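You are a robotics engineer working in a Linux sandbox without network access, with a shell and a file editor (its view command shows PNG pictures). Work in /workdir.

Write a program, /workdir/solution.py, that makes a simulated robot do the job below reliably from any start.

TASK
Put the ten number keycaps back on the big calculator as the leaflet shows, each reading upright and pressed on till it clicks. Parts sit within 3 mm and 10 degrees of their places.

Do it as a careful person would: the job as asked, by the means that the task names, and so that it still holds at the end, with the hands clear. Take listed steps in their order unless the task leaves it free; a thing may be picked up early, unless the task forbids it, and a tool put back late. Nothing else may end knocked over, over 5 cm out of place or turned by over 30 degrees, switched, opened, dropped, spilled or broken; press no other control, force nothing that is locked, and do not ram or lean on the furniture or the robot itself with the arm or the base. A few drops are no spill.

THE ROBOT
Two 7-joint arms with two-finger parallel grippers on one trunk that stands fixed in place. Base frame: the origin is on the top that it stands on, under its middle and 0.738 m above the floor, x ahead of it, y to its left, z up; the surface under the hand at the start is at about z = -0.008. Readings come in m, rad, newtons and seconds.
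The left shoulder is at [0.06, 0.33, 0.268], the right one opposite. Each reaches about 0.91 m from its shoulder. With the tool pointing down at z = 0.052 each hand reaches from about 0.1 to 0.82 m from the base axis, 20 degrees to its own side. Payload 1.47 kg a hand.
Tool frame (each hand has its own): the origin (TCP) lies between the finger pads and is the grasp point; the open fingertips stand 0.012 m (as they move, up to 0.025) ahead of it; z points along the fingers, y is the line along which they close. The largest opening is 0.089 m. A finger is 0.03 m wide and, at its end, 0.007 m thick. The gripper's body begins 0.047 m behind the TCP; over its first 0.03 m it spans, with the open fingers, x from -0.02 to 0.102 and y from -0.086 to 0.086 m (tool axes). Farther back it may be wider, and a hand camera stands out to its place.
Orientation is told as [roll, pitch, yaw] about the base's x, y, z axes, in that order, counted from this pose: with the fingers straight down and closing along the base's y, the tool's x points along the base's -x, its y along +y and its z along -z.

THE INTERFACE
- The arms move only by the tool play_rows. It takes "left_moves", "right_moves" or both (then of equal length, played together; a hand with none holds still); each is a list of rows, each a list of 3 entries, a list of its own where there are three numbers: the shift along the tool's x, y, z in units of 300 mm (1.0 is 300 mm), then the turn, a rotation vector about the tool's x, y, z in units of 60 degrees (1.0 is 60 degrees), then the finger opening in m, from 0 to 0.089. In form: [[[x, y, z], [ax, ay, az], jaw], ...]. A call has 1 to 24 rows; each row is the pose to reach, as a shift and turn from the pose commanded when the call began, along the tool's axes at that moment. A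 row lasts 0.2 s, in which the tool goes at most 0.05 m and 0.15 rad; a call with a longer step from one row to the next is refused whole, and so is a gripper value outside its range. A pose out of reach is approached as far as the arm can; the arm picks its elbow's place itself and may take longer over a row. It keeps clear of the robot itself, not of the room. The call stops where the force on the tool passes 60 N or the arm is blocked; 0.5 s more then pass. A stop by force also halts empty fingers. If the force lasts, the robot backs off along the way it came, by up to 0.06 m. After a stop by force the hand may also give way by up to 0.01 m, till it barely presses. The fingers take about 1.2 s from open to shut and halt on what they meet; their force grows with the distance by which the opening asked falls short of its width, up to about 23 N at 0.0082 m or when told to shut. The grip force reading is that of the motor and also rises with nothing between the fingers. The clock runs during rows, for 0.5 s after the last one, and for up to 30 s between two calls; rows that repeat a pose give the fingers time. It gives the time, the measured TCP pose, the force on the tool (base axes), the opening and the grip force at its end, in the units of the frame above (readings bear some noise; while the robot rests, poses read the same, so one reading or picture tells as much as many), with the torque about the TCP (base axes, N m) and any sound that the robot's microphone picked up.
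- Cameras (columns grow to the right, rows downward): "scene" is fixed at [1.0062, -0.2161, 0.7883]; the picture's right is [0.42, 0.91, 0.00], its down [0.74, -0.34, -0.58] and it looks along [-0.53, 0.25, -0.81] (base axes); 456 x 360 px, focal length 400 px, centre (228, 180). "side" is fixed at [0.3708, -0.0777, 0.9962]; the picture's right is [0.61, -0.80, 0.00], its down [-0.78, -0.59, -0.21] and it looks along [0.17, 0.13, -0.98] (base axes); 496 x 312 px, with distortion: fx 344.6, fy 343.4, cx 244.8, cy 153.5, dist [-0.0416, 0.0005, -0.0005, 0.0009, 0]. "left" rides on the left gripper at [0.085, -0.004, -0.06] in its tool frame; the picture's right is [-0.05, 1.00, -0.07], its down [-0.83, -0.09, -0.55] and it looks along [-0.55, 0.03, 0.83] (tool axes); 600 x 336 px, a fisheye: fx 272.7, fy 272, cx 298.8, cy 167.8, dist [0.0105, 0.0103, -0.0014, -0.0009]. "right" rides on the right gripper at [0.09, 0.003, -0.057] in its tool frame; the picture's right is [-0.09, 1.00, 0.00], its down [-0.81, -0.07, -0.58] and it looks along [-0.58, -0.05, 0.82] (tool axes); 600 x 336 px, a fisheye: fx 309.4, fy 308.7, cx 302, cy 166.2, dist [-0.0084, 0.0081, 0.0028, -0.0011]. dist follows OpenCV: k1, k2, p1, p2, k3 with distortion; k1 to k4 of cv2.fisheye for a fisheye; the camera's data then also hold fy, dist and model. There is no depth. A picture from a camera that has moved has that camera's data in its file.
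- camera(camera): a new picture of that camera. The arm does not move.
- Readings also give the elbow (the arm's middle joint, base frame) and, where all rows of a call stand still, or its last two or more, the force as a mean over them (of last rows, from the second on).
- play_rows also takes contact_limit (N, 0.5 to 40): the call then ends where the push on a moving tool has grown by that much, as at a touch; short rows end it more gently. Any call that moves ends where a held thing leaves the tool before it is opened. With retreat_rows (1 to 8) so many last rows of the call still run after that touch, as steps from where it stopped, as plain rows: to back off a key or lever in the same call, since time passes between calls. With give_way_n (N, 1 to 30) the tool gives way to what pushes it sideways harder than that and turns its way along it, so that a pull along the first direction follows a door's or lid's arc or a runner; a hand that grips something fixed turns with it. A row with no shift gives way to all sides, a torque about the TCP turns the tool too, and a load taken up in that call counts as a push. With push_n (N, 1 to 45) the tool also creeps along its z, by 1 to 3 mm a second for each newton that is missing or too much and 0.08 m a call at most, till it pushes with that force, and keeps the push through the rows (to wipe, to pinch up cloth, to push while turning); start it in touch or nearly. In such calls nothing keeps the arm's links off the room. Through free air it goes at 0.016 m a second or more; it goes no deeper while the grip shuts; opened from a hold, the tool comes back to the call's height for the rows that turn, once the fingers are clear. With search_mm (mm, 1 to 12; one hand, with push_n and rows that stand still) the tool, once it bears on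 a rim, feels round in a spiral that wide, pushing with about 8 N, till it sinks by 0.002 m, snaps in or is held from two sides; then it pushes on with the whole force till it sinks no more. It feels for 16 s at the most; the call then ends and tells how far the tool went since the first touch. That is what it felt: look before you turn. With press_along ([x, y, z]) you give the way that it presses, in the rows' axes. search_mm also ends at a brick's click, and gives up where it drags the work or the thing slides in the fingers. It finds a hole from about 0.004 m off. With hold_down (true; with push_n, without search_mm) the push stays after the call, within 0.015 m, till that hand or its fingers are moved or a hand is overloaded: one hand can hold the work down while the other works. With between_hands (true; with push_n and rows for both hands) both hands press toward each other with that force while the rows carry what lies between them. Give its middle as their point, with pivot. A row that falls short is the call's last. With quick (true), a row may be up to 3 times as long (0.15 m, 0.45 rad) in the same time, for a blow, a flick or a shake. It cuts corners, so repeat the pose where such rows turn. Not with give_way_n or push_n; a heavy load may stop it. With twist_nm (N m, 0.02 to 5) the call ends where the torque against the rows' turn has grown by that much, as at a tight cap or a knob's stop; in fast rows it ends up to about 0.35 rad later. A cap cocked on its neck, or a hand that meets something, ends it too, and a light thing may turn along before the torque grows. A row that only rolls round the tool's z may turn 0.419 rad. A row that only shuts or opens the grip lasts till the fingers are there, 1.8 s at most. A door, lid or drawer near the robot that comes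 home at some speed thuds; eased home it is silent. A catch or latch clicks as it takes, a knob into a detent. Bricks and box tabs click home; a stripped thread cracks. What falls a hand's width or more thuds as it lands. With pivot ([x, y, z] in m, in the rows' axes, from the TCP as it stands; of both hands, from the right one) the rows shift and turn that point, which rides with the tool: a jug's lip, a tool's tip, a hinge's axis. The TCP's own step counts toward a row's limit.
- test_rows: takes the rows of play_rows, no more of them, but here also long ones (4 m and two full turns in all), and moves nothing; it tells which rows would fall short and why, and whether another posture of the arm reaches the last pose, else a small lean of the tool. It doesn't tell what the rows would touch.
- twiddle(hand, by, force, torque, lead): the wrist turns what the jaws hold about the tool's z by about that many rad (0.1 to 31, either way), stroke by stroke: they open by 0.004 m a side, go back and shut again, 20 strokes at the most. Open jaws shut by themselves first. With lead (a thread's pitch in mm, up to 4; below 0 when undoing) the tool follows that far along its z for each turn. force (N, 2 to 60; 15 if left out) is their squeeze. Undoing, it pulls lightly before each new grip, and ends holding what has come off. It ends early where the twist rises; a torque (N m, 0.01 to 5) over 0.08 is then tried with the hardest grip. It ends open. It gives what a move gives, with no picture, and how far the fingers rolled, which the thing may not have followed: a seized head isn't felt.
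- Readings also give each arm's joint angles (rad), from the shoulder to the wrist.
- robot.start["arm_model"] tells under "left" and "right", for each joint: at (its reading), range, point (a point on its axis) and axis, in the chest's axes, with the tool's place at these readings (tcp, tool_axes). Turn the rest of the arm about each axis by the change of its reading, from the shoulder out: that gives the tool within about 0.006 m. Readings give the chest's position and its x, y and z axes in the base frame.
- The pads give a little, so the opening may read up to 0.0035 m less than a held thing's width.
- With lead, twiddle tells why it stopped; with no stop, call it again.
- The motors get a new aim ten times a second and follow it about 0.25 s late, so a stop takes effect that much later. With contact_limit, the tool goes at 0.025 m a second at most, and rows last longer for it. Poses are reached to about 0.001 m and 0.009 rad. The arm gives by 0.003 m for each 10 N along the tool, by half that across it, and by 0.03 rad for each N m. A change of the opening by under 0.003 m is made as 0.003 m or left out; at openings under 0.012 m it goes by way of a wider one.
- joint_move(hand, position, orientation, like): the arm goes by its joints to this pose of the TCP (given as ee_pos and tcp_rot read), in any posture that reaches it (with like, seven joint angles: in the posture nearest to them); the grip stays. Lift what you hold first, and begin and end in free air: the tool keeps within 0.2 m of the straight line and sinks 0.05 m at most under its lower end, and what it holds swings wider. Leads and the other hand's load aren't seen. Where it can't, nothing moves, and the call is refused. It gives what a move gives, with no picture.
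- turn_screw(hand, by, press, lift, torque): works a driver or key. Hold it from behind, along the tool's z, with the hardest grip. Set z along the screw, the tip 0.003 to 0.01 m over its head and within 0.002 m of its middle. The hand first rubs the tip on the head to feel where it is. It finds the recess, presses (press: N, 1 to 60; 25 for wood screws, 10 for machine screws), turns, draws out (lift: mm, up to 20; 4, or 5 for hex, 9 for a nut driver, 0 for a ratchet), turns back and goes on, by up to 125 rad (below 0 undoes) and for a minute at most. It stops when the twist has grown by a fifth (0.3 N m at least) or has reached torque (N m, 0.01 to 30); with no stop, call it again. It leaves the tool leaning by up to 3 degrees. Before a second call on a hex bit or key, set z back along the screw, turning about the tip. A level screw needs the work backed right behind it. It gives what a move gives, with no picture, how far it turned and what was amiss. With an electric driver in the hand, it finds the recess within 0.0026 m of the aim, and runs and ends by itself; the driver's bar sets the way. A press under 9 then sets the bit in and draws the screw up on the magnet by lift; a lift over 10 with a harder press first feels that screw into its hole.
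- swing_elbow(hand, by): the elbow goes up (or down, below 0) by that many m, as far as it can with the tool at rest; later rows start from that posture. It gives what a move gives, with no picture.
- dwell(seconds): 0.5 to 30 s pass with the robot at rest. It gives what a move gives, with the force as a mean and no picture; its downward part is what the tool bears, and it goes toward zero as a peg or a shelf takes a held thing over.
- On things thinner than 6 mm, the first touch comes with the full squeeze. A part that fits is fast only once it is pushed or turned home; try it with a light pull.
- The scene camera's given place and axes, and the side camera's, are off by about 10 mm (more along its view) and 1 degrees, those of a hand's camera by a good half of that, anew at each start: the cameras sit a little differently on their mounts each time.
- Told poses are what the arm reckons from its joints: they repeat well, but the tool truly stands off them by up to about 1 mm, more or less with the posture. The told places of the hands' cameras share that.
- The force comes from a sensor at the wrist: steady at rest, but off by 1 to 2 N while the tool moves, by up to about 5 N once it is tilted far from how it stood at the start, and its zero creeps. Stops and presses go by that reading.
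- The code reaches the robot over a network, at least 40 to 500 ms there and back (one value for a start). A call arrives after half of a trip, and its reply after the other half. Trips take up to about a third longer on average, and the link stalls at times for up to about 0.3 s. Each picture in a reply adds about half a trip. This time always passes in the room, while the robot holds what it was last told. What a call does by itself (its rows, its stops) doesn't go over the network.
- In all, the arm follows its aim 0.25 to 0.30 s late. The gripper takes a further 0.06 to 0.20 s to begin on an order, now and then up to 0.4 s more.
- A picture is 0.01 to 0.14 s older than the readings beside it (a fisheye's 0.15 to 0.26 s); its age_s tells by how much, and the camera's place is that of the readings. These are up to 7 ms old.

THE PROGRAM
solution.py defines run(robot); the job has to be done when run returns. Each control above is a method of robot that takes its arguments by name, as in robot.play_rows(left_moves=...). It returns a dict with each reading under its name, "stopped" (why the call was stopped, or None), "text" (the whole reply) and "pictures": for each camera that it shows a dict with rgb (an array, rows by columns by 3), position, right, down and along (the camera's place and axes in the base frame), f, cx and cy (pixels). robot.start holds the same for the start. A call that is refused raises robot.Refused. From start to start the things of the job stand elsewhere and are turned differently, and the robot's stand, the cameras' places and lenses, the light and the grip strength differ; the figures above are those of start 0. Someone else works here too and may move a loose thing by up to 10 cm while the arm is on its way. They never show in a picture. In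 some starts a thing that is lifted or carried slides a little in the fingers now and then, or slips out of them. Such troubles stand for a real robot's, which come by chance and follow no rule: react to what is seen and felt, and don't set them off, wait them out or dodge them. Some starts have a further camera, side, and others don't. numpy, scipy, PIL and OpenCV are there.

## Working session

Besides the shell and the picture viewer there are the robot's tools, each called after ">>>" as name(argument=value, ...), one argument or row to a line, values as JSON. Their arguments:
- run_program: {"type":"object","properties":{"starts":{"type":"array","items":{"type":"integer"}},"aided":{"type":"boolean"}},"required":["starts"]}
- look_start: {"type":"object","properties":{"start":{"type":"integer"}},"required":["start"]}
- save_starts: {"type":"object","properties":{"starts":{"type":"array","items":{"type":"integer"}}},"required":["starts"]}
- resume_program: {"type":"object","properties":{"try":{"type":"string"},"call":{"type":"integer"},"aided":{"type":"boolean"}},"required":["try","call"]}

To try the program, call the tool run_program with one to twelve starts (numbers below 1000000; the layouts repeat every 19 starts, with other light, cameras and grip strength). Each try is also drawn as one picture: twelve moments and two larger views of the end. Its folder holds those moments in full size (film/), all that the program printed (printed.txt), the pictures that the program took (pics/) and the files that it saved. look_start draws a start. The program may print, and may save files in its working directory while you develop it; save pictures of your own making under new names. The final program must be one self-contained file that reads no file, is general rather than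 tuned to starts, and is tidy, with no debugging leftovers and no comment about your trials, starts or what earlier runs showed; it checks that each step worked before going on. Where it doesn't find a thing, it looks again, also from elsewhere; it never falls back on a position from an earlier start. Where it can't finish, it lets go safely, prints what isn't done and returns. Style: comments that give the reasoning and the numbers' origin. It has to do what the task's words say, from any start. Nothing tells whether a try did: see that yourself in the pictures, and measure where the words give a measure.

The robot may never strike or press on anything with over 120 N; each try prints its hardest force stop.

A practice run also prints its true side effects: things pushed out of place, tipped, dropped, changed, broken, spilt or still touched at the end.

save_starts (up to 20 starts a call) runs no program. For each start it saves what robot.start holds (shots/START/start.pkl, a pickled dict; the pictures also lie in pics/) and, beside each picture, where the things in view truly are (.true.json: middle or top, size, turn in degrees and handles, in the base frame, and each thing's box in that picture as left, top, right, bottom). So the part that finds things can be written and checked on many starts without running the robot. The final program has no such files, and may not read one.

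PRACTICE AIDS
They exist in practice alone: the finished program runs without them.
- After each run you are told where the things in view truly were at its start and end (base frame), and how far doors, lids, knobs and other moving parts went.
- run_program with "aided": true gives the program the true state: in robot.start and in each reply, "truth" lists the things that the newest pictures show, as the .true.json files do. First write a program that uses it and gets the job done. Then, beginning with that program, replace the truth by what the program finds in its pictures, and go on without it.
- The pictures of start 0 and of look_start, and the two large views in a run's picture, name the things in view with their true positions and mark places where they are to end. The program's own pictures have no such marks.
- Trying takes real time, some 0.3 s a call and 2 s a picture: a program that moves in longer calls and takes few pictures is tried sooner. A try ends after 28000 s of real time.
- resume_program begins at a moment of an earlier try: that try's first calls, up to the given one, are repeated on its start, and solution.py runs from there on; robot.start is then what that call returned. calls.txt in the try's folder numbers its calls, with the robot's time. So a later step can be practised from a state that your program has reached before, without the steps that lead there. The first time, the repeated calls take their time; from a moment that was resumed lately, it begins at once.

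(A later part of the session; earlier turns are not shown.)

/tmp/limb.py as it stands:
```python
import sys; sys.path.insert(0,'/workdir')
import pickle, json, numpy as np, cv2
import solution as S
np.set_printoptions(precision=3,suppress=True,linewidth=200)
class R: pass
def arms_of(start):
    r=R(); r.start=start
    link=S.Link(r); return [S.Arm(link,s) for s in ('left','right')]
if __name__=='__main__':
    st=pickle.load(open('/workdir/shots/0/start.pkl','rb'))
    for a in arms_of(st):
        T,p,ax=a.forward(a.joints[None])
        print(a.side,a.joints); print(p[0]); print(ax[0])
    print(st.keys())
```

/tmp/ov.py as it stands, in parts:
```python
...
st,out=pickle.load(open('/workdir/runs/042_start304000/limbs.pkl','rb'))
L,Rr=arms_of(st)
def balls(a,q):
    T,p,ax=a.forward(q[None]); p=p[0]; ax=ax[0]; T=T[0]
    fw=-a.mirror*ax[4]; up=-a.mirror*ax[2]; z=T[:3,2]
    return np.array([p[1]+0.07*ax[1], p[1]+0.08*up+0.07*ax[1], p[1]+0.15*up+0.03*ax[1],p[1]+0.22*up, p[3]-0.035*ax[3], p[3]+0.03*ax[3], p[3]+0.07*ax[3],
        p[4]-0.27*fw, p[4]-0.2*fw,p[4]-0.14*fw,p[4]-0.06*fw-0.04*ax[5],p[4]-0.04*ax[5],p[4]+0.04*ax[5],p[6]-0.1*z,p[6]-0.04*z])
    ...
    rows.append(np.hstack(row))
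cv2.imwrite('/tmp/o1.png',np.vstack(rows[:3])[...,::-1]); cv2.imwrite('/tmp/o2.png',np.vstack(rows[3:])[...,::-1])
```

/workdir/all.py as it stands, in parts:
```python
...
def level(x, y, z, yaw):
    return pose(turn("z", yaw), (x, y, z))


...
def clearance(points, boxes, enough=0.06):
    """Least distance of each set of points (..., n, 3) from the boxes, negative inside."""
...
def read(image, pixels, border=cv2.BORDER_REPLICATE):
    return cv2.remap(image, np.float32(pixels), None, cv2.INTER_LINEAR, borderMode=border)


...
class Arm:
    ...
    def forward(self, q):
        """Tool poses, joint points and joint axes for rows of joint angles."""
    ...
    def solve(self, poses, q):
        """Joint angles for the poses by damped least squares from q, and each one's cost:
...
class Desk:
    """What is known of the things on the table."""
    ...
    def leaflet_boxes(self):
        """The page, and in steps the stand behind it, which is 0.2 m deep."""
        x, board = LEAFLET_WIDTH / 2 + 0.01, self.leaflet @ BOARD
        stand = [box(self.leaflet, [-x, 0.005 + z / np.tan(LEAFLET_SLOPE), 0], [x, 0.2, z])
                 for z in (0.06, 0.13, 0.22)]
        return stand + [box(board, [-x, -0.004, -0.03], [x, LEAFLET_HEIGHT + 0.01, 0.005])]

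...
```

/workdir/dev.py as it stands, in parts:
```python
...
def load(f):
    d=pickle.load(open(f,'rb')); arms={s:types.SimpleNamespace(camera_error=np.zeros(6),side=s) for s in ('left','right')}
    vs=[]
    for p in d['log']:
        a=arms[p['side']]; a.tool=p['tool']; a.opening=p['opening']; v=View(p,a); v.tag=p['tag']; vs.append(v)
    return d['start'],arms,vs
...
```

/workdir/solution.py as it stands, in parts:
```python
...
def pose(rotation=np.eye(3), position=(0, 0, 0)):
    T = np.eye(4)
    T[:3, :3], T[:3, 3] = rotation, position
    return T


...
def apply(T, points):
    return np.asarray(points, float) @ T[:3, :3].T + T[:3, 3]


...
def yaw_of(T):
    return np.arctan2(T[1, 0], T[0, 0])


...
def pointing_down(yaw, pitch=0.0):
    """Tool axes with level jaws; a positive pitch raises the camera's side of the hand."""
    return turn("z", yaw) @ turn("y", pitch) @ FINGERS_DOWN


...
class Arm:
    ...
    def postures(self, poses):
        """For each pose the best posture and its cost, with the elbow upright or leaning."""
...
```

View /tmp/o1.png

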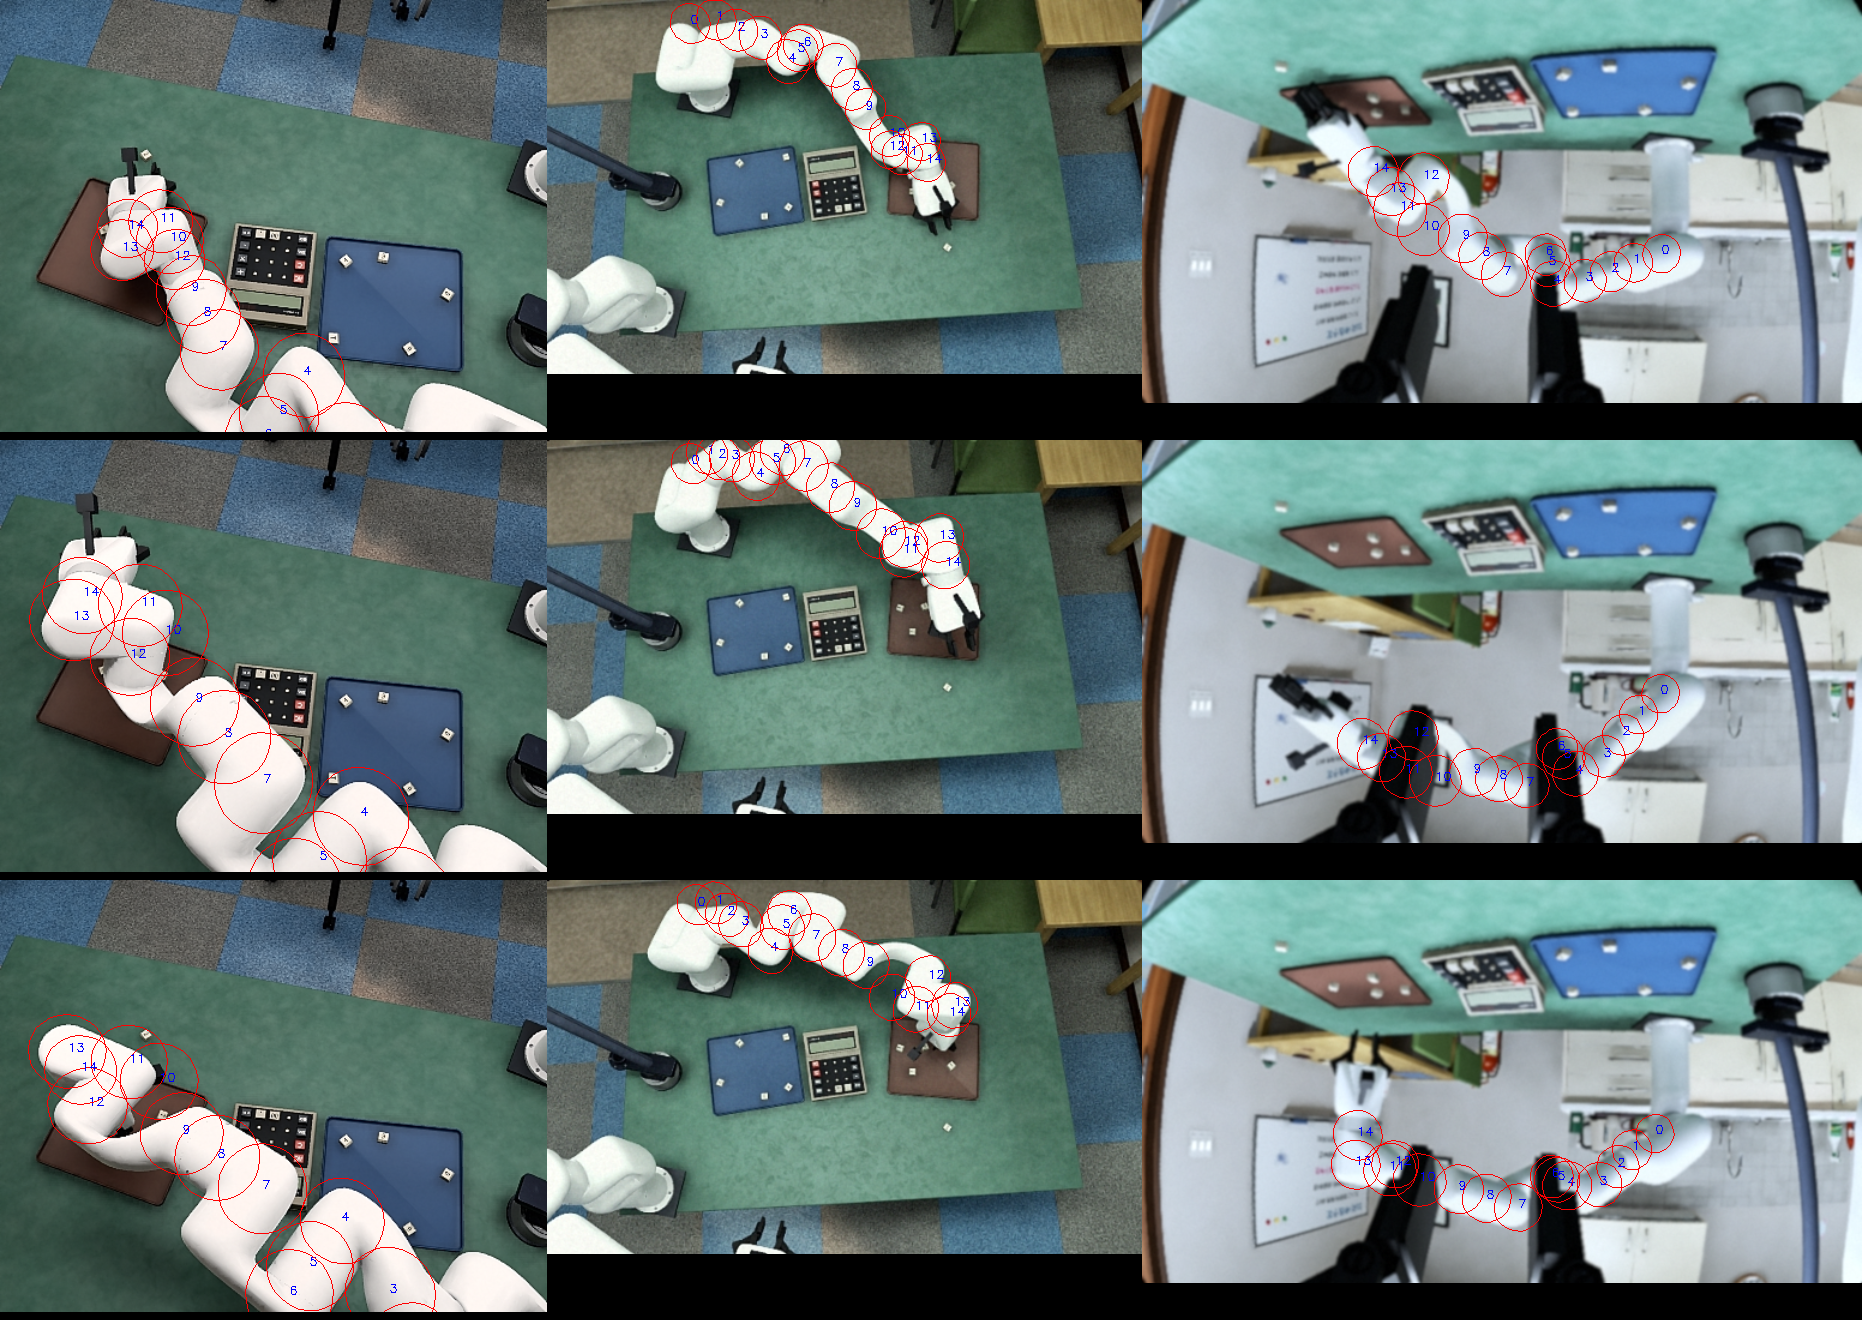

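```bash
cd /workdir && python3 - <<'E'
s=open('/tmp/ov.py').read()
i=s.index('    return np.array([p[1]'); j=s.index('rows=[]')
s=s[:i]+'''    return np.array([p[2]-0.15*up+0.04*ax[1],p[2]-0.07*up, p[3]-0.035*ax[3], p[3]+0.03*ax[3], p[3]+0.08*ax[3],p[4]-0.26*fw+0.075*ax[3],
        p[4]-0.26*fw, p[4]-0.2*fw,p[4]-0.14*fw,p[4]-0.07*fw+0.05*ax[5],p[4]+0.055*ax[5],p[4]-0.03*ax[5],p[6]-0.1*z,p[6]-0.04*z])
'''+s[j:]
s=s.replace("np.vstack(rows[3:])","np.vstack([rows[0],rows[4],rows[5]])")
open('/tmp/ov.py','w').write(s)
E
python3 /tmp/ov.py; cat > /tmp/stat.py <<'E'
import sys; sys.path.insert(0,'/tmp')
from ov import *
import glob
# prediction of the elbow's own choice
T=L.forward(out[1][1][None])[0]
print('pred',L.solve(T,[out[0][1]])[0],'actual',out[1][1])
d=S.Desk([L,Rr]); yaw=np.radians(16)
d.leaflet=S.level(0.432,0.386,-0.008,yaw)@S.level(0,-0.0965,0,0)
for k in (0,1):
    b=balls(L,out[k][1]); print(k,(S.clearance(b[:,None],d.leaflet_boxes(),0.3)-0.05).round(3), b[:,2].min()-0.05)
res=[]
for f in sorted(glob.glob('/workdir/runs/03[0-39]_*/log.pkl')):
    g=pickle.load(open(f,'rb')); A={a.side:a for a in arms_of(g['start'])}
    d=S.Desk(list(A.values())); vars(d).update(g['desk'])
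    if d.leaflet is None: continue
    rows=[]
    for v in g['log']:
        b=balls(A[v['side']],v['q']); c=S.clearance(b[:,None],d.leaflet_boxes(),0.3)-0.05
        rows.append((c.min(),c.argmin(),b[:,2].min()-0.05-d.table,v['call']))
    rows=np.array(rows); o=np.argsort(rows[:,0])[:3]
    n=int(f.split('start')[1].split('/')[0])
    print(n%19,f.split('/')[3],'leaflet',rows[o,0].round(3),rows[o,1],rows[o,3],'lowest',np.sort(rows[:,2])[:2].round(3),'first',rows[:2,2].round(2))
E
python3 /tmp/stat.py > /tmp/stat.out; head -3 /tmp/stat.out; tail -n +4 /tmp/stat.out | sort -n
```

```text
pred [[-0.042  0.798  0.493  1.136  0.624  0.634 -1.254]] actual [-0.056  0.803  0.517  1.138  0.599  0.628 -1.243]
0 [-0.006  0.027  0.082  0.03  -0.016  0.02   0.067  0.107  0.095  0.077  0.121  0.162  0.121  0.17 ] 0.0864563900833263
1 [0.041 0.065 0.141 0.086 0.061 0.108 0.171 0.196 0.19  0.149 0.19  0.239 0.214 0.231] 0.31740805485192664
0 030_start76 leaflet [0.    0.003 0.009] [0. 0. 0.] [932. 437. 431.] lowest [0.097 0.12 ] first [0.37 0.37]
0 031_start3002 leaflet [-0.002  0.009  0.011] [0. 0. 0.] [491. 309. 298.] lowest [0.094 0.097] first [0.37 0.37]
0 033_start30400 leaflet [-0.005 -0.001  0.009] [0. 0. 0.] [407. 183. 234.] lowest [0.048 0.097] first [0.36 0.37]
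0 039_start100700 leaflet [-0.002 -0.     0.005] [0. 0. 0.] [187. 445. 243.] lowest [0.05  0.098] first [0.35 0.34]
1 031_start11002 leaflet [0.102 0.116 0.118] [12. 13. 13.] [157. 172. 558.] lowest [0.172 0.172] first [0.36 0.36]
1 033_start31351 leaflet [0.119 0.121 0.152] [13. 13. 13.] [574. 388. 206.] lowest [0.172 0.173] first [0.36 0.36]
1 039_start110201 leaflet [0.116 0.119 0.121] [13. 13. 13.] [ 98. 363. 518.] lowest [0.173 0.173] first [0.36 0.36]
2 031_start12010 leaflet [0.107 0.108 0.108] [13. 12. 12.] [154. 178. 666.] lowest [0.167 0.167] first [0.36 0.36]
2 032_start23011 leaflet [0.105 0.11  0.112] [13. 13. 13.] [128. 123. 666.] lowest [0.166 0.168] first [0.36 0.36]
2 039_start120272 leaflet [0.11  0.111 0.113] [12. 13. 13.] [716. 705. 243.] lowest [0.168 0.168] first [0.36 0.36]
3 030_start60 leaflet [0.093 0.094 0.094] [12. 13. 13.] [ 15. 693. 167.] lowest [0.149 0.153] first [0.37 0.37]
3 033_start32303 leaflet [0.08  0.095 0.099] [12. 12. 13.] [599.  16. 495.] lowest [0.149 0.168] first [0.37 0.37]
3 039_start130153 leaflet [0.057 0.076 0.086] [12. 13. 13.] [645. 141.  16.] lowest [0.149 0.167] first [0.37 0.37]
4 033_start33254 leaflet [0.108 0.113 0.113] [13. 13. 13.] [182. 601. 637.] lowest [0.15  0.168] first [0.37 0.37]
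4 039_start140224 leaflet [0.102 0.106 0.111] [13. 13. 13.] [182. 177. 584.] lowest [0.149 0.167] first [0.37 0.37]
5 030_start62 leaflet [0.099 0.1   0.1  ] [13. 13. 10.] [135. 171. 265.] lowest [0.077 0.095] first [0.36 0.37]
5 031_start8004 leaflet [0.079 0.098 0.103] [12. 13. 10.] [174. 164. 293.] lowest [0.167 0.168] first [0.36 0.37]
5 032_start22007 leaflet [0.054 0.091 0.094] [13. 13. 13.] [382. 116. 147.] lowest [0.167 0.167] first [0.35 0.37]
5 033_start38955 leaflet [0.096 0.101 0.102] [13. 13. 10.] [222. 178. 332.] lowest [0.167 0.168] first [0.34 0.36]
5 039_start150105 leaflet [0.102 0.105 0.105] [10. 13. 13.] [278. 267. 134.] lowest [0.167 0.168] first [0.36 0.37]
6 031_start2001 leaflet [0.084 0.085 0.086] [13. 13. 13.] [ 657.  862. 1292.] lowest [0.172 0.172] first [0.36 0.36]
6 032_start2001 leaflet [0.112 0.114 0.117] [13. 13. 13.] [518. 360. 128.] lowest [0.172 0.172] first [0.36 0.36]
7 030_start64 leaflet [0.039 0.046 0.05 ] [12. 13. 12.] [246. 272. 267.] lowest [0.168 0.169] first [0.37 0.36]
7 031_start6011 leaflet [0.134 0.183 0.186] [13. 12. 10.] [15. 42. 29.] lowest [0.247 0.247] first [0.37 0.37]
7 032_start6011 leaflet [0.057 0.093 0.096] [12. 13. 13.] [586. 114. 309.] lowest [0.167 0.171] first [0.37 0.37]
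7 039_start160177 leaflet [0.091 0.093 0.098] [12. 12. 13.] [112.  52. 373.] lowest [0.168 0.172] first [0.36 0.37]
8 030_start65 leaflet [0.036 0.057 0.072] [12. 12. 13.] [1343. 1242. 1210.] lowest [0.114 0.143] first [0.36 0.36]
8 031_start7019 leaflet [0.082 0.096 0.097] [12. 12. 13.] [171.  51. 280.] lowest [0.113 0.143] first [0.36 0.36]
8 033_start34208 leaflet [0.094 0.095 0.095] [12. 13. 13.] [130. 339. 309.] lowest [0.114 0.142] first [0.36 0.36]
8 039_start170058 leaflet [0.074 0.079 0.089] [10. 12. 13.] [116. 131. 121.] lowest [0.114 0.143] first [0.36 0.36]
9 030_start66 leaflet [0.027 0.046 0.054] [12. 12. 13.] [441. 628. 101.] lowest [0.168 0.169] first [0.36 0.35]
9 031_start9015 leaflet [0.047 0.088 0.104] [12. 13. 12.] [109.  99.  89.] lowest [0.167 0.168] first [0.37 0.37]
9 032_start26001 leaflet [0.054 0.058 0.059] [12. 13. 13.] [282. 591. 118.] lowest [0.167 0.169] first [0.37 0.37]
9 032_start27008 leaflet [0.054 0.054 0.059] [13. 13. 13.] [568. 110. 390.] lowest [0.167 0.167] first [0.37 0.37]
9 032_start28015 leaflet [0.051 0.054 0.094] [12. 12. 13.] [101. 476.  91.] lowest [0.166 0.167] first [0.37 0.37]
10 033_start35160 leaflet [0.101 0.104 0.104] [13. 13. 13.] [168. 395. 163.] lowest [0.149 0.167] first [0.36 0.36]
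10 039_start180130 leaflet [0.103 0.104 0.108] [13. 13. 12.] [457. 447. 167.] lowest [0.166 0.166] first [0.36 0.36]
11 032_start21006 leaflet [0.086 0.097 0.104] [13. 13. 13.] [364. 167. 582.] lowest [0.168 0.172] first [0.36 0.36]
11 039_start190011 leaflet [0.088 0.093 0.107] [13. 13. 13.] [522. 117. 166.] lowest [0.148 0.172] first [0.36 0.36]
12 030_start69 leaflet [0.049 0.05  0.053] [13. 13. 13.] [253. 739. 379.] lowest [0.149 0.149] first [0.36 0.36]
12 031_start1000 leaflet [0.052 0.056 0.058] [12. 13. 13.] [ 620.  369. 1977.] lowest [0.118 0.119] first [0.36 0.36]
12 032_start1000 leaflet [0.052 0.054 0.07 ] [12. 12. 13.] [505. 258. 328.] lowest [0.148 0.167] first [0.36 0.36]
12 033_start39912 leaflet [0.049 0.049 0.065] [12. 12. 13.] [501. 254. 327.] lowest [0.167 0.168] first [0.36 0.36]
13 032_start25017 leaflet [0.098 0.113 0.113] [13. 13. 13.] [ 94. 347. 109.] lowest [0.149 0.167] first [0.36 0.36]
13 039_start200083 leaflet [0.094 0.113 0.113] [13. 13. 13.] [155. 371. 263.] lowest [0.149 0.172] first [0.36 0.36]
14 033_start36114 leaflet [0.113 0.116 0.125] [13. 13. 13.] [273. 572. 263.] lowest [0.15  0.168] first [0.37 0.37]
14 033_start40864 leaflet [0.101 0.104 0.112] [13. 13. 13.] [118. 648. 281.] lowest [0.119 0.147] first [0.36 0.36]
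15 030_start72 leaflet [0.047 0.06  0.08 ] [13. 12. 13.] [386. 391.  89.] lowest [0.146 0.147] first [0.36 0.36]
15 031_start5012 leaflet [0.078 0.103 0.108] [13. 12. 12.] [147. 177. 167.] lowest [0.13  0.162] first [0.36 0.36]
15 032_start20003 leaflet [0.07  0.09  0.095] [12. 12. 13.] [956.  15. 172.] lowest [0.149 0.167] first [0.36 0.36]
16 030_start54 leaflet [0.054 0.071 0.071] [13. 13. 13.] [ 515. 2297. 2877.] lowest [0.144 0.149] first [0.36 0.36]
16 031_start10010 leaflet [0.051 0.063 0.073] [13. 13. 13.] [355. 131. 347.] lowest [0.148 0.164] first [0.37 0.36]
16 032_start24013 leaflet [0.05  0.067 0.072] [13. 12. 13.] [365. 131. 357.] lowest [0.148 0.163] first [0.36 0.37]
16 039_start210156 leaflet [0.057 0.072 0.085] [13. 13. 13.] [412. 404. 127.] lowest [0.148 0.164] first [0.37 0.36]
17 030_start74 leaflet [0.057 0.094 0.109] [13. 13. 13.] [  99. 1057.  535.] lowest [0.058 0.08 ] first [0.37 0.36]
17 031_start4007 leaflet [0.059 0.112 0.112] [13. 13. 13.] [ 94. 346. 388.] lowest [0.145 0.168] first [0.37 0.36]
17 033_start37067 leaflet [0.05  0.113 0.113] [13. 13. 13.] [120. 562. 282.] lowest [0.145 0.168] first [0.37 0.37]
18 033_start38018 leaflet [0.069 0.098 0.099] [13. 13. 13.] [180. 443. 165.] lowest [0.168 0.171] first [0.36 0.36]
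```

View /tmp/o2.png

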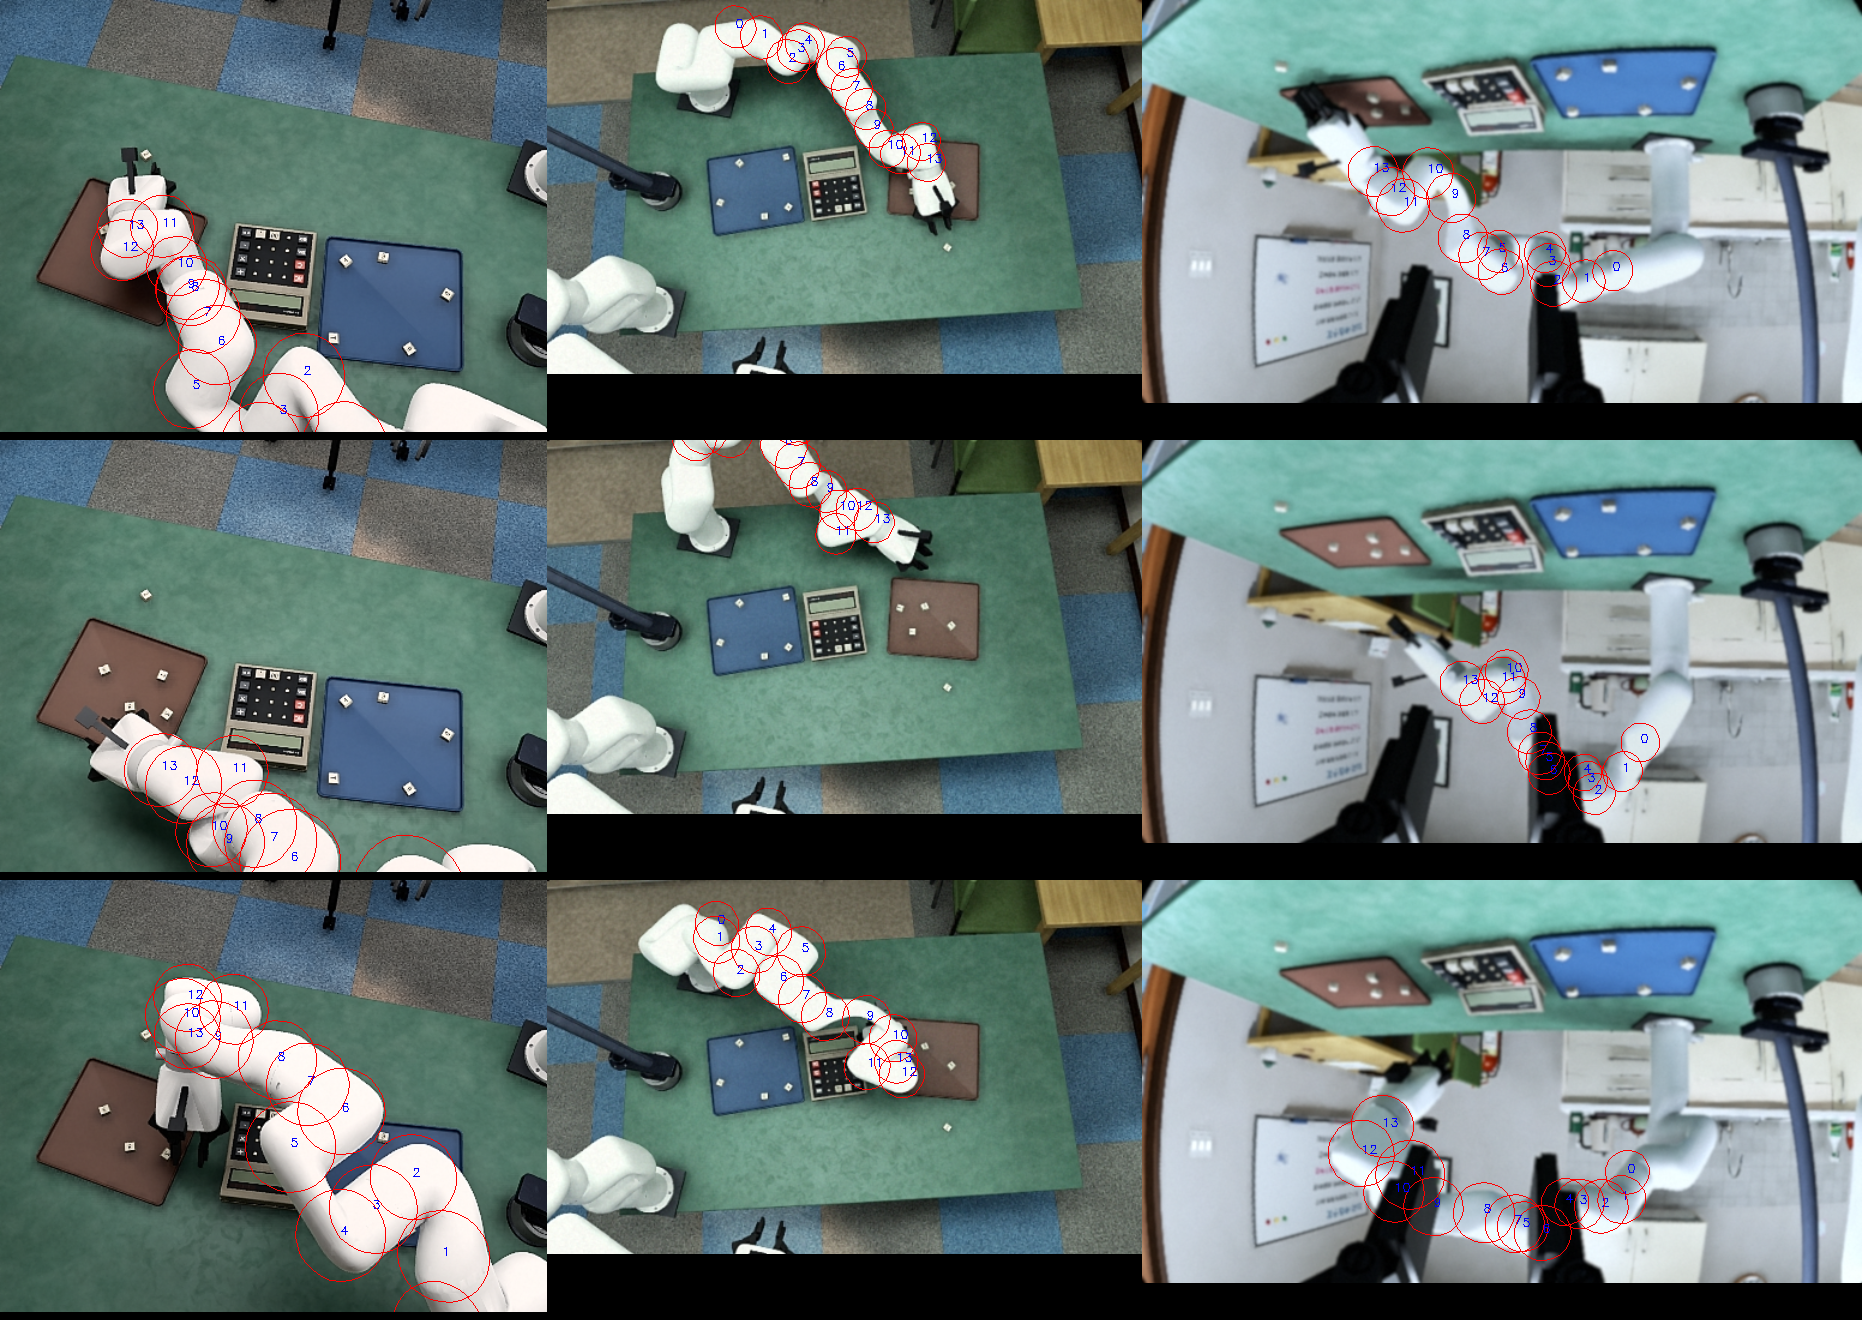

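```bash
cd /workdir && diff -q solution.py /tmp/final_040.py; cat > /tmp/stat2.py <<'E'
import sys; sys.path.insert(0,'/tmp')
from ov import *
import glob
def eu(b,boxes):
    return np.min([np.linalg.norm(np.maximum(np.abs(S.apply(i,b))-h,0),axis=-1) for i,h,_ in boxes],0)-0.05
for f in ['030_start76','031_start3002','033_start30400','039_start100700']:
    g=pickle.load(open(f'/workdir/runs/{f}/log.pkl','rb')); A={a.side:a for a in arms_of(g['start'])}
    d=S.Desk(list(A.values())); vars(d).update(g['desk'])
    print(f,'leaflet',d.leaflet[:3,3],np.degrees(S.yaw_of(d.leaflet)),'corners',S.apply(d.leaflet,S.BOARD_CORNERS)[[2,6]].ravel())
    rows=sorted(((eu(balls(A[v['side']],v['q']),d.leaflet_boxes()),v) for v in g['log']),key=lambda r:r[0].min())
    for c,v in rows[:5]: print('   ',v['call'],v['tool'][:3,3],v['q'].round(2),c[:7])
print('failure',eu(balls(L,out[0][1]),d.leaflet_boxes()))
for p in [(0.829,0.17),(0.745,0.213),(0.8,0.27),(0.7,0.28),(0.843,-0.01),(0.674,0.195)]:
    T=S.pose(S.pointing_down(1.5),[*p,0.025]); print(p)
    for lean in (-0.9,-0.5,-0.25,0,0.25,0.5,0.9):
        q0=L.postures([T])[0][0].copy(); q0[2]=lean; q0[0]-=0.4*lean
        q,c=L.solve([T],[q0]); print('   ',q[0].round(2),c.round(2),eu(balls(L,q[0]),d.leaflet_boxes())[:7])
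E
python3 /tmp/stat2.py; python3 - <<'E'
import sys; sys.path.insert(0,'/tmp')
import cv2, numpy as np
a=cv2.imread('/tmp/o1.png')
t=[a[y:y+130,620:900] for y in (0,880)]+[a[y+170:y+330,1480:1760] for y in (0,880)]
t=[cv2.resize(x,None,fx=3,fy=3,interpolation=cv2.INTER_CUBIC) for x in t]
cv2.imwrite('/tmp/o3.png',np.vstack([np.hstack(t[:2]),np.hstack(t[2:])]))
E
```

```text
030_start76 leaflet [ 0.458  0.292 -0.007] 16.723057155345337 corners [0.213 0.378 0.257 0.615 0.499 0.257]
    932 [0.827 0.173 0.028] [ 0.05  1.12  0.19  1.08  0.24  0.52 -0.78] [0.015 0.07  0.115 0.062 0.027 0.069 0.13 ]
    996 [ 0.841 -0.009  0.022] [ 0.39  1.37  0.04  0.8   0.04  0.18 -0.1 ] [0.018 0.094 0.144 0.099 0.065 0.138 0.19 ]
    437 [0.745 0.214 0.025] [ 0.16  1.06  0.02  1.   -0.02  1.09 -0.78] [0.025 0.089 0.135 0.088 0.06  0.114 0.165]
    219 [0.665 0.237 0.067] [-0.18  0.71  0.2   1.6   0.56  0.95 -1.96] [0.074 0.121 0.157 0.136 0.133 0.133 0.154]
    991 [0.816 0.004 0.051] [ 0.37  1.14  0.07  1.16  0.04  0.06 -0.13] [0.031 0.107 0.169 0.124 0.089 0.156 0.208]
031_start3002 leaflet [ 0.458  0.294 -0.007] 16.081514813910726 corners [0.214 0.383 0.257 0.617 0.499 0.257]
    491 [0.828 0.173 0.029] [ 0.06  1.11  0.17  1.09  0.27  0.51 -0.79] [0.017 0.074 0.119 0.066 0.031 0.073 0.133]
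    506 [0.678 0.266 0.07 ] [-0.25  0.59  0.28  1.84  0.71  0.55 -1.67] [0.091 0.137 0.178 0.16  0.158 0.143 0.163]
    562 [ 0.835 -0.006  0.023] [ 0.39  1.32  0.03  0.89  0.03  0.14 -0.09] [0.025 0.101 0.153 0.108 0.074 0.145 0.196]
    309 [0.744 0.213 0.026] [ 0.18  1.05 -0.02  1.03  0.02  1.07  0.78] [0.03  0.096 0.141 0.096 0.068 0.122 0.171]
    188 [0.819 0.018 0.066] [ 0.34  1.15  0.07  0.96  0.06  0.47 -0.22] [0.031 0.106 0.166 0.119 0.084 0.156 0.21 ]
033_start30400 leaflet [ 0.457  0.293 -0.007] 15.950506147233328 corners [0.213 0.382 0.257 0.617 0.497 0.257]
    407 [0.83  0.169 0.028] [ 0.08  1.12  0.15  1.07  0.28  0.52 -0.77] [0.016 0.074 0.12  0.066 0.031 0.075 0.136]
    183 [0.777 0.027 0.035] [ 0.12  1.13  0.39  1.5   0.02 -0.42 -0.43] [0.016 0.078 0.139 0.083 0.041 0.089 0.154]
    476 [ 0.841 -0.01   0.022] [ 0.39  1.38  0.04  0.8   0.04  0.18 -0.1 ] [0.021 0.097 0.146 0.101 0.066 0.138 0.191]
    234 [0.744 0.214 0.026] [ 0.18  1.05 -0.02  1.02  0.01  1.08 -0.82] [0.029 0.095 0.141 0.095 0.067 0.121 0.17 ]
    173 [0.806 0.184 0.111] [ 0.18  1.04 -0.02  0.86  0.12  1.    2.74] [0.03  0.096 0.142 0.096 0.069 0.135 0.181]
039_start100700 leaflet [ 0.459  0.294 -0.008] 16.81991379157191 corners [0.214 0.38  0.256 0.616 0.501 0.256]
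    187 [0.777 0.029 0.035] [ 0.13  1.13  0.37  1.5  -0.01 -0.42 -0.39] [0.017 0.078 0.139 0.084 0.042 0.091 0.154]
    445 [0.827 0.174 0.027] [ 0.07  1.11  0.16  1.1   0.27  0.51 -0.78] [0.018 0.074 0.119 0.067 0.034 0.076 0.136]
    521 [ 0.836 -0.006  0.022] [ 0.38  1.33  0.06  0.89  0.02  0.14 -0.1 ] [0.02  0.097 0.15  0.104 0.069 0.14  0.193]
    243 [0.744 0.215 0.026] [ 0.17  1.05  0.    1.02  0.    1.08 -0.8 ] [0.029 0.093 0.138 0.093 0.065 0.119 0.169]
    177 [0.806 0.185 0.111] [ 0.18  1.04 -0.01  0.86  0.12  1.01  2.74] [0.03  0.095 0.14  0.095 0.069 0.135 0.18 ]
failure [-0.001  0.035  0.09   0.03  -0.017  0.03   0.1    0.118  0.136  0.116  0.133  0.204  0.153  0.179]
(0.829, 0.17)
    [ 0.23  1.45 -0.26  0.76  0.26  1.59 -1.42] [inf] [-0.006  0.063  0.086  0.046  0.015  0.074  0.12 ]
    [ 0.22  1.45 -0.13  0.76  0.13  1.6  -1.43] [inf] [-0.007  0.061  0.09   0.045  0.011  0.069  0.12 ]
    [ 0.21  1.45 -0.07  0.76  0.07  1.61 -1.43] [inf] [-0.008  0.06   0.093  0.045  0.009  0.066  0.121]
    [ 0.21  1.45 -0.    0.76  0.    1.61 -1.44] [inf] [-0.009  0.059  0.095  0.045  0.007  0.064  0.121]
    [ 0.2   1.45  0.06  0.76 -0.06  1.61 -1.44] [inf] [-0.01   0.057  0.097  0.046  0.006  0.063  0.122]
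    [ 0.19  1.45  0.13  0.76 -0.13  1.61 -1.44] [inf] [-0.011  0.056  0.099  0.046  0.005  0.061  0.123]
    [ 0.18  1.45  0.25  0.76 -0.25  1.59 -1.45] [inf] [-0.013  0.054  0.103  0.047  0.004  0.059  0.124]
(0.745, 0.213)
    [ 0.4   1.1  -0.44  1.    0.44  1.12 -1.65] [0.46] [0.039 0.115 0.157 0.125 0.107 0.171 0.206]
    [ 0.3   1.07 -0.25  1.01  0.24  1.09 -1.58] [0.44] [0.034 0.106 0.151 0.111 0.089 0.149 0.191]
    [ 0.24  1.06 -0.12  1.01  0.12  1.08 -1.52] [0.44] [0.031 0.1   0.145 0.102 0.077 0.135 0.18 ]
    [ 0.17  1.05 -0.    1.01  0.    1.07 -1.47] [0.43] [0.028 0.093 0.138 0.092 0.065 0.119 0.169]
    [ 0.1   1.06  0.12  1.01 -0.12  1.08 -1.42] [0.44] [0.025 0.085 0.131 0.082 0.051 0.103 0.157]
    [ 0.04  1.07  0.25  1.01 -0.24  1.09 -1.37] [0.44] [0.022 0.077 0.123 0.071 0.037 0.087 0.145]
    [-0.06  1.1   0.44  1.   -0.44  1.12 -1.29] [0.46] [0.018 0.062 0.108 0.052 0.014 0.06  0.123]
(0.8, 0.27)
    [ 0.18  1.24 -0.29  0.76  0.29  1.3  -1.63] [inf] [0.007 0.074 0.104 0.062 0.037 0.099 0.142]
    [ 0.11  1.41 -0.16  0.76  0.16  1.38 -1.59] [inf] [-0.017  0.046  0.07   0.024 -0.012  0.038  0.092]
    [ 0.09  1.41 -0.08  0.76  0.08  1.38 -1.57] [inf] [-0.019  0.043  0.072  0.022 -0.016  0.034  0.091]
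    [ 0.08  1.41 -0.    0.76  0.    1.38 -1.56] [inf] [-0.02   0.041  0.074  0.021 -0.019  0.029  0.09 ]
    [ 0.07  1.41  0.08  0.76 -0.08  1.38 -1.55] [inf] [-0.021  0.039  0.075  0.02  -0.022  0.025  0.089]
    [ 0.05  1.41  0.15  0.76 -0.16  1.38 -1.53] [inf] [-0.022  0.036  0.076  0.019 -0.024  0.022  0.087]
    [-0.02  1.24  0.29  0.76 -0.29  1.3  -1.49] [inf] [-0.002  0.044  0.089  0.03  -0.014  0.036  0.101]
(0.7, 0.28)
    [ 0.39  0.88 -0.44  1.41  0.42  0.94 -1.79] [0.] [0.059 0.132 0.177 0.151 0.143 0.174 0.202]
    [ 0.25  0.84 -0.23  1.42  0.22  0.9  -1.69] [0.] [0.057 0.124 0.167 0.139 0.129 0.154 0.186]
    [ 0.17  0.83 -0.12  1.43  0.11  0.89 -1.63] [0.] [0.056 0.119 0.161 0.131 0.12  0.143 0.176]
    [ 0.08  0.83 -0.    1.43  0.    0.89 -1.56] [0.] [0.055 0.114 0.155 0.124 0.112 0.131 0.166]
    [-0.01  0.83  0.12  1.43 -0.11  0.89 -1.5 ] [0.] [0.055 0.109 0.148 0.115 0.103 0.119 0.156]
    [-0.1   0.84  0.23  1.42 -0.22  0.9  -1.44] [0.] [0.055 0.103 0.14  0.107 0.094 0.106 0.145]
    [-0.24  0.88  0.44  1.41 -0.42  0.94 -1.33] [0.] [0.054 0.093 0.126 0.09  0.077 0.084 0.125]
(0.843, -0.01)
    [ 0.4   1.57 -2.41  0.76  2.41  1.63 -1.27] [inf] [0.009 0.077 0.084 0.137 0.179 0.238 0.176]
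    [ 0.38  1.56 -2.14  0.76  2.14  1.58 -1.23] [inf] [0.006 0.074 0.069 0.119 0.159 0.216 0.157]
    [ 0.44  1.25 -0.    0.76  3.01 -0.76  1.53] [inf] [0.032 0.111 0.167 0.125 0.093 0.176 0.225]
    [0.04 0.65 0.34 2.08 3.01 0.64 1.38] [inf] [0.077 0.136 0.192 0.158 0.139 0.127 0.177]
    [ 0.48  1.62  1.86  0.76 -1.95  1.59 -1.34] [inf] [0.015 0.082 0.173 0.152 0.136 0.203 0.228]
    [ 0.45  1.56  2.13  0.76 -2.13  1.58 -1.24] [inf] [0.016 0.086 0.172 0.167 0.163 0.231 0.237]
    [ 0.41  1.57  2.42  0.76 -2.42  1.64 -1.19] [inf] [0.009 0.078 0.154 0.164 0.173 0.236 0.223]
(0.674, 0.195)
    [ 0.55  0.84 -0.44  1.49  0.42  0.9  -1.66] [0.] [0.073 0.151 0.203 0.178 0.166 0.207 0.237]
    [ 0.4   0.8  -0.23  1.5   0.22  0.87 -1.55] [0.] [0.067 0.141 0.193 0.164 0.15  0.184 0.22 ]
    [ 0.31  0.79 -0.12  1.51  0.11  0.86 -1.49] [0.] [0.065 0.135 0.187 0.155 0.14  0.172 0.21 ]
    [ 0.22  0.78 -0.    1.51  0.    0.85 -1.43] [0.] [0.063 0.128 0.18  0.147 0.129 0.158 0.2  ]
    [ 0.13  0.79  0.12  1.51 -0.11  0.86 -1.36] [0.] [0.061 0.122 0.172 0.137 0.119 0.144 0.189]
    [ 0.04  0.8   0.23  1.5  -0.22  0.87 -1.3 ] [0.] [0.059 0.116 0.164 0.127 0.107 0.13  0.177]
    [-0.12  0.84  0.44  1.49 -0.42  0.9  -1.19] [0.] [0.056 0.103 0.148 0.108 0.086 0.103 0.154]
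```

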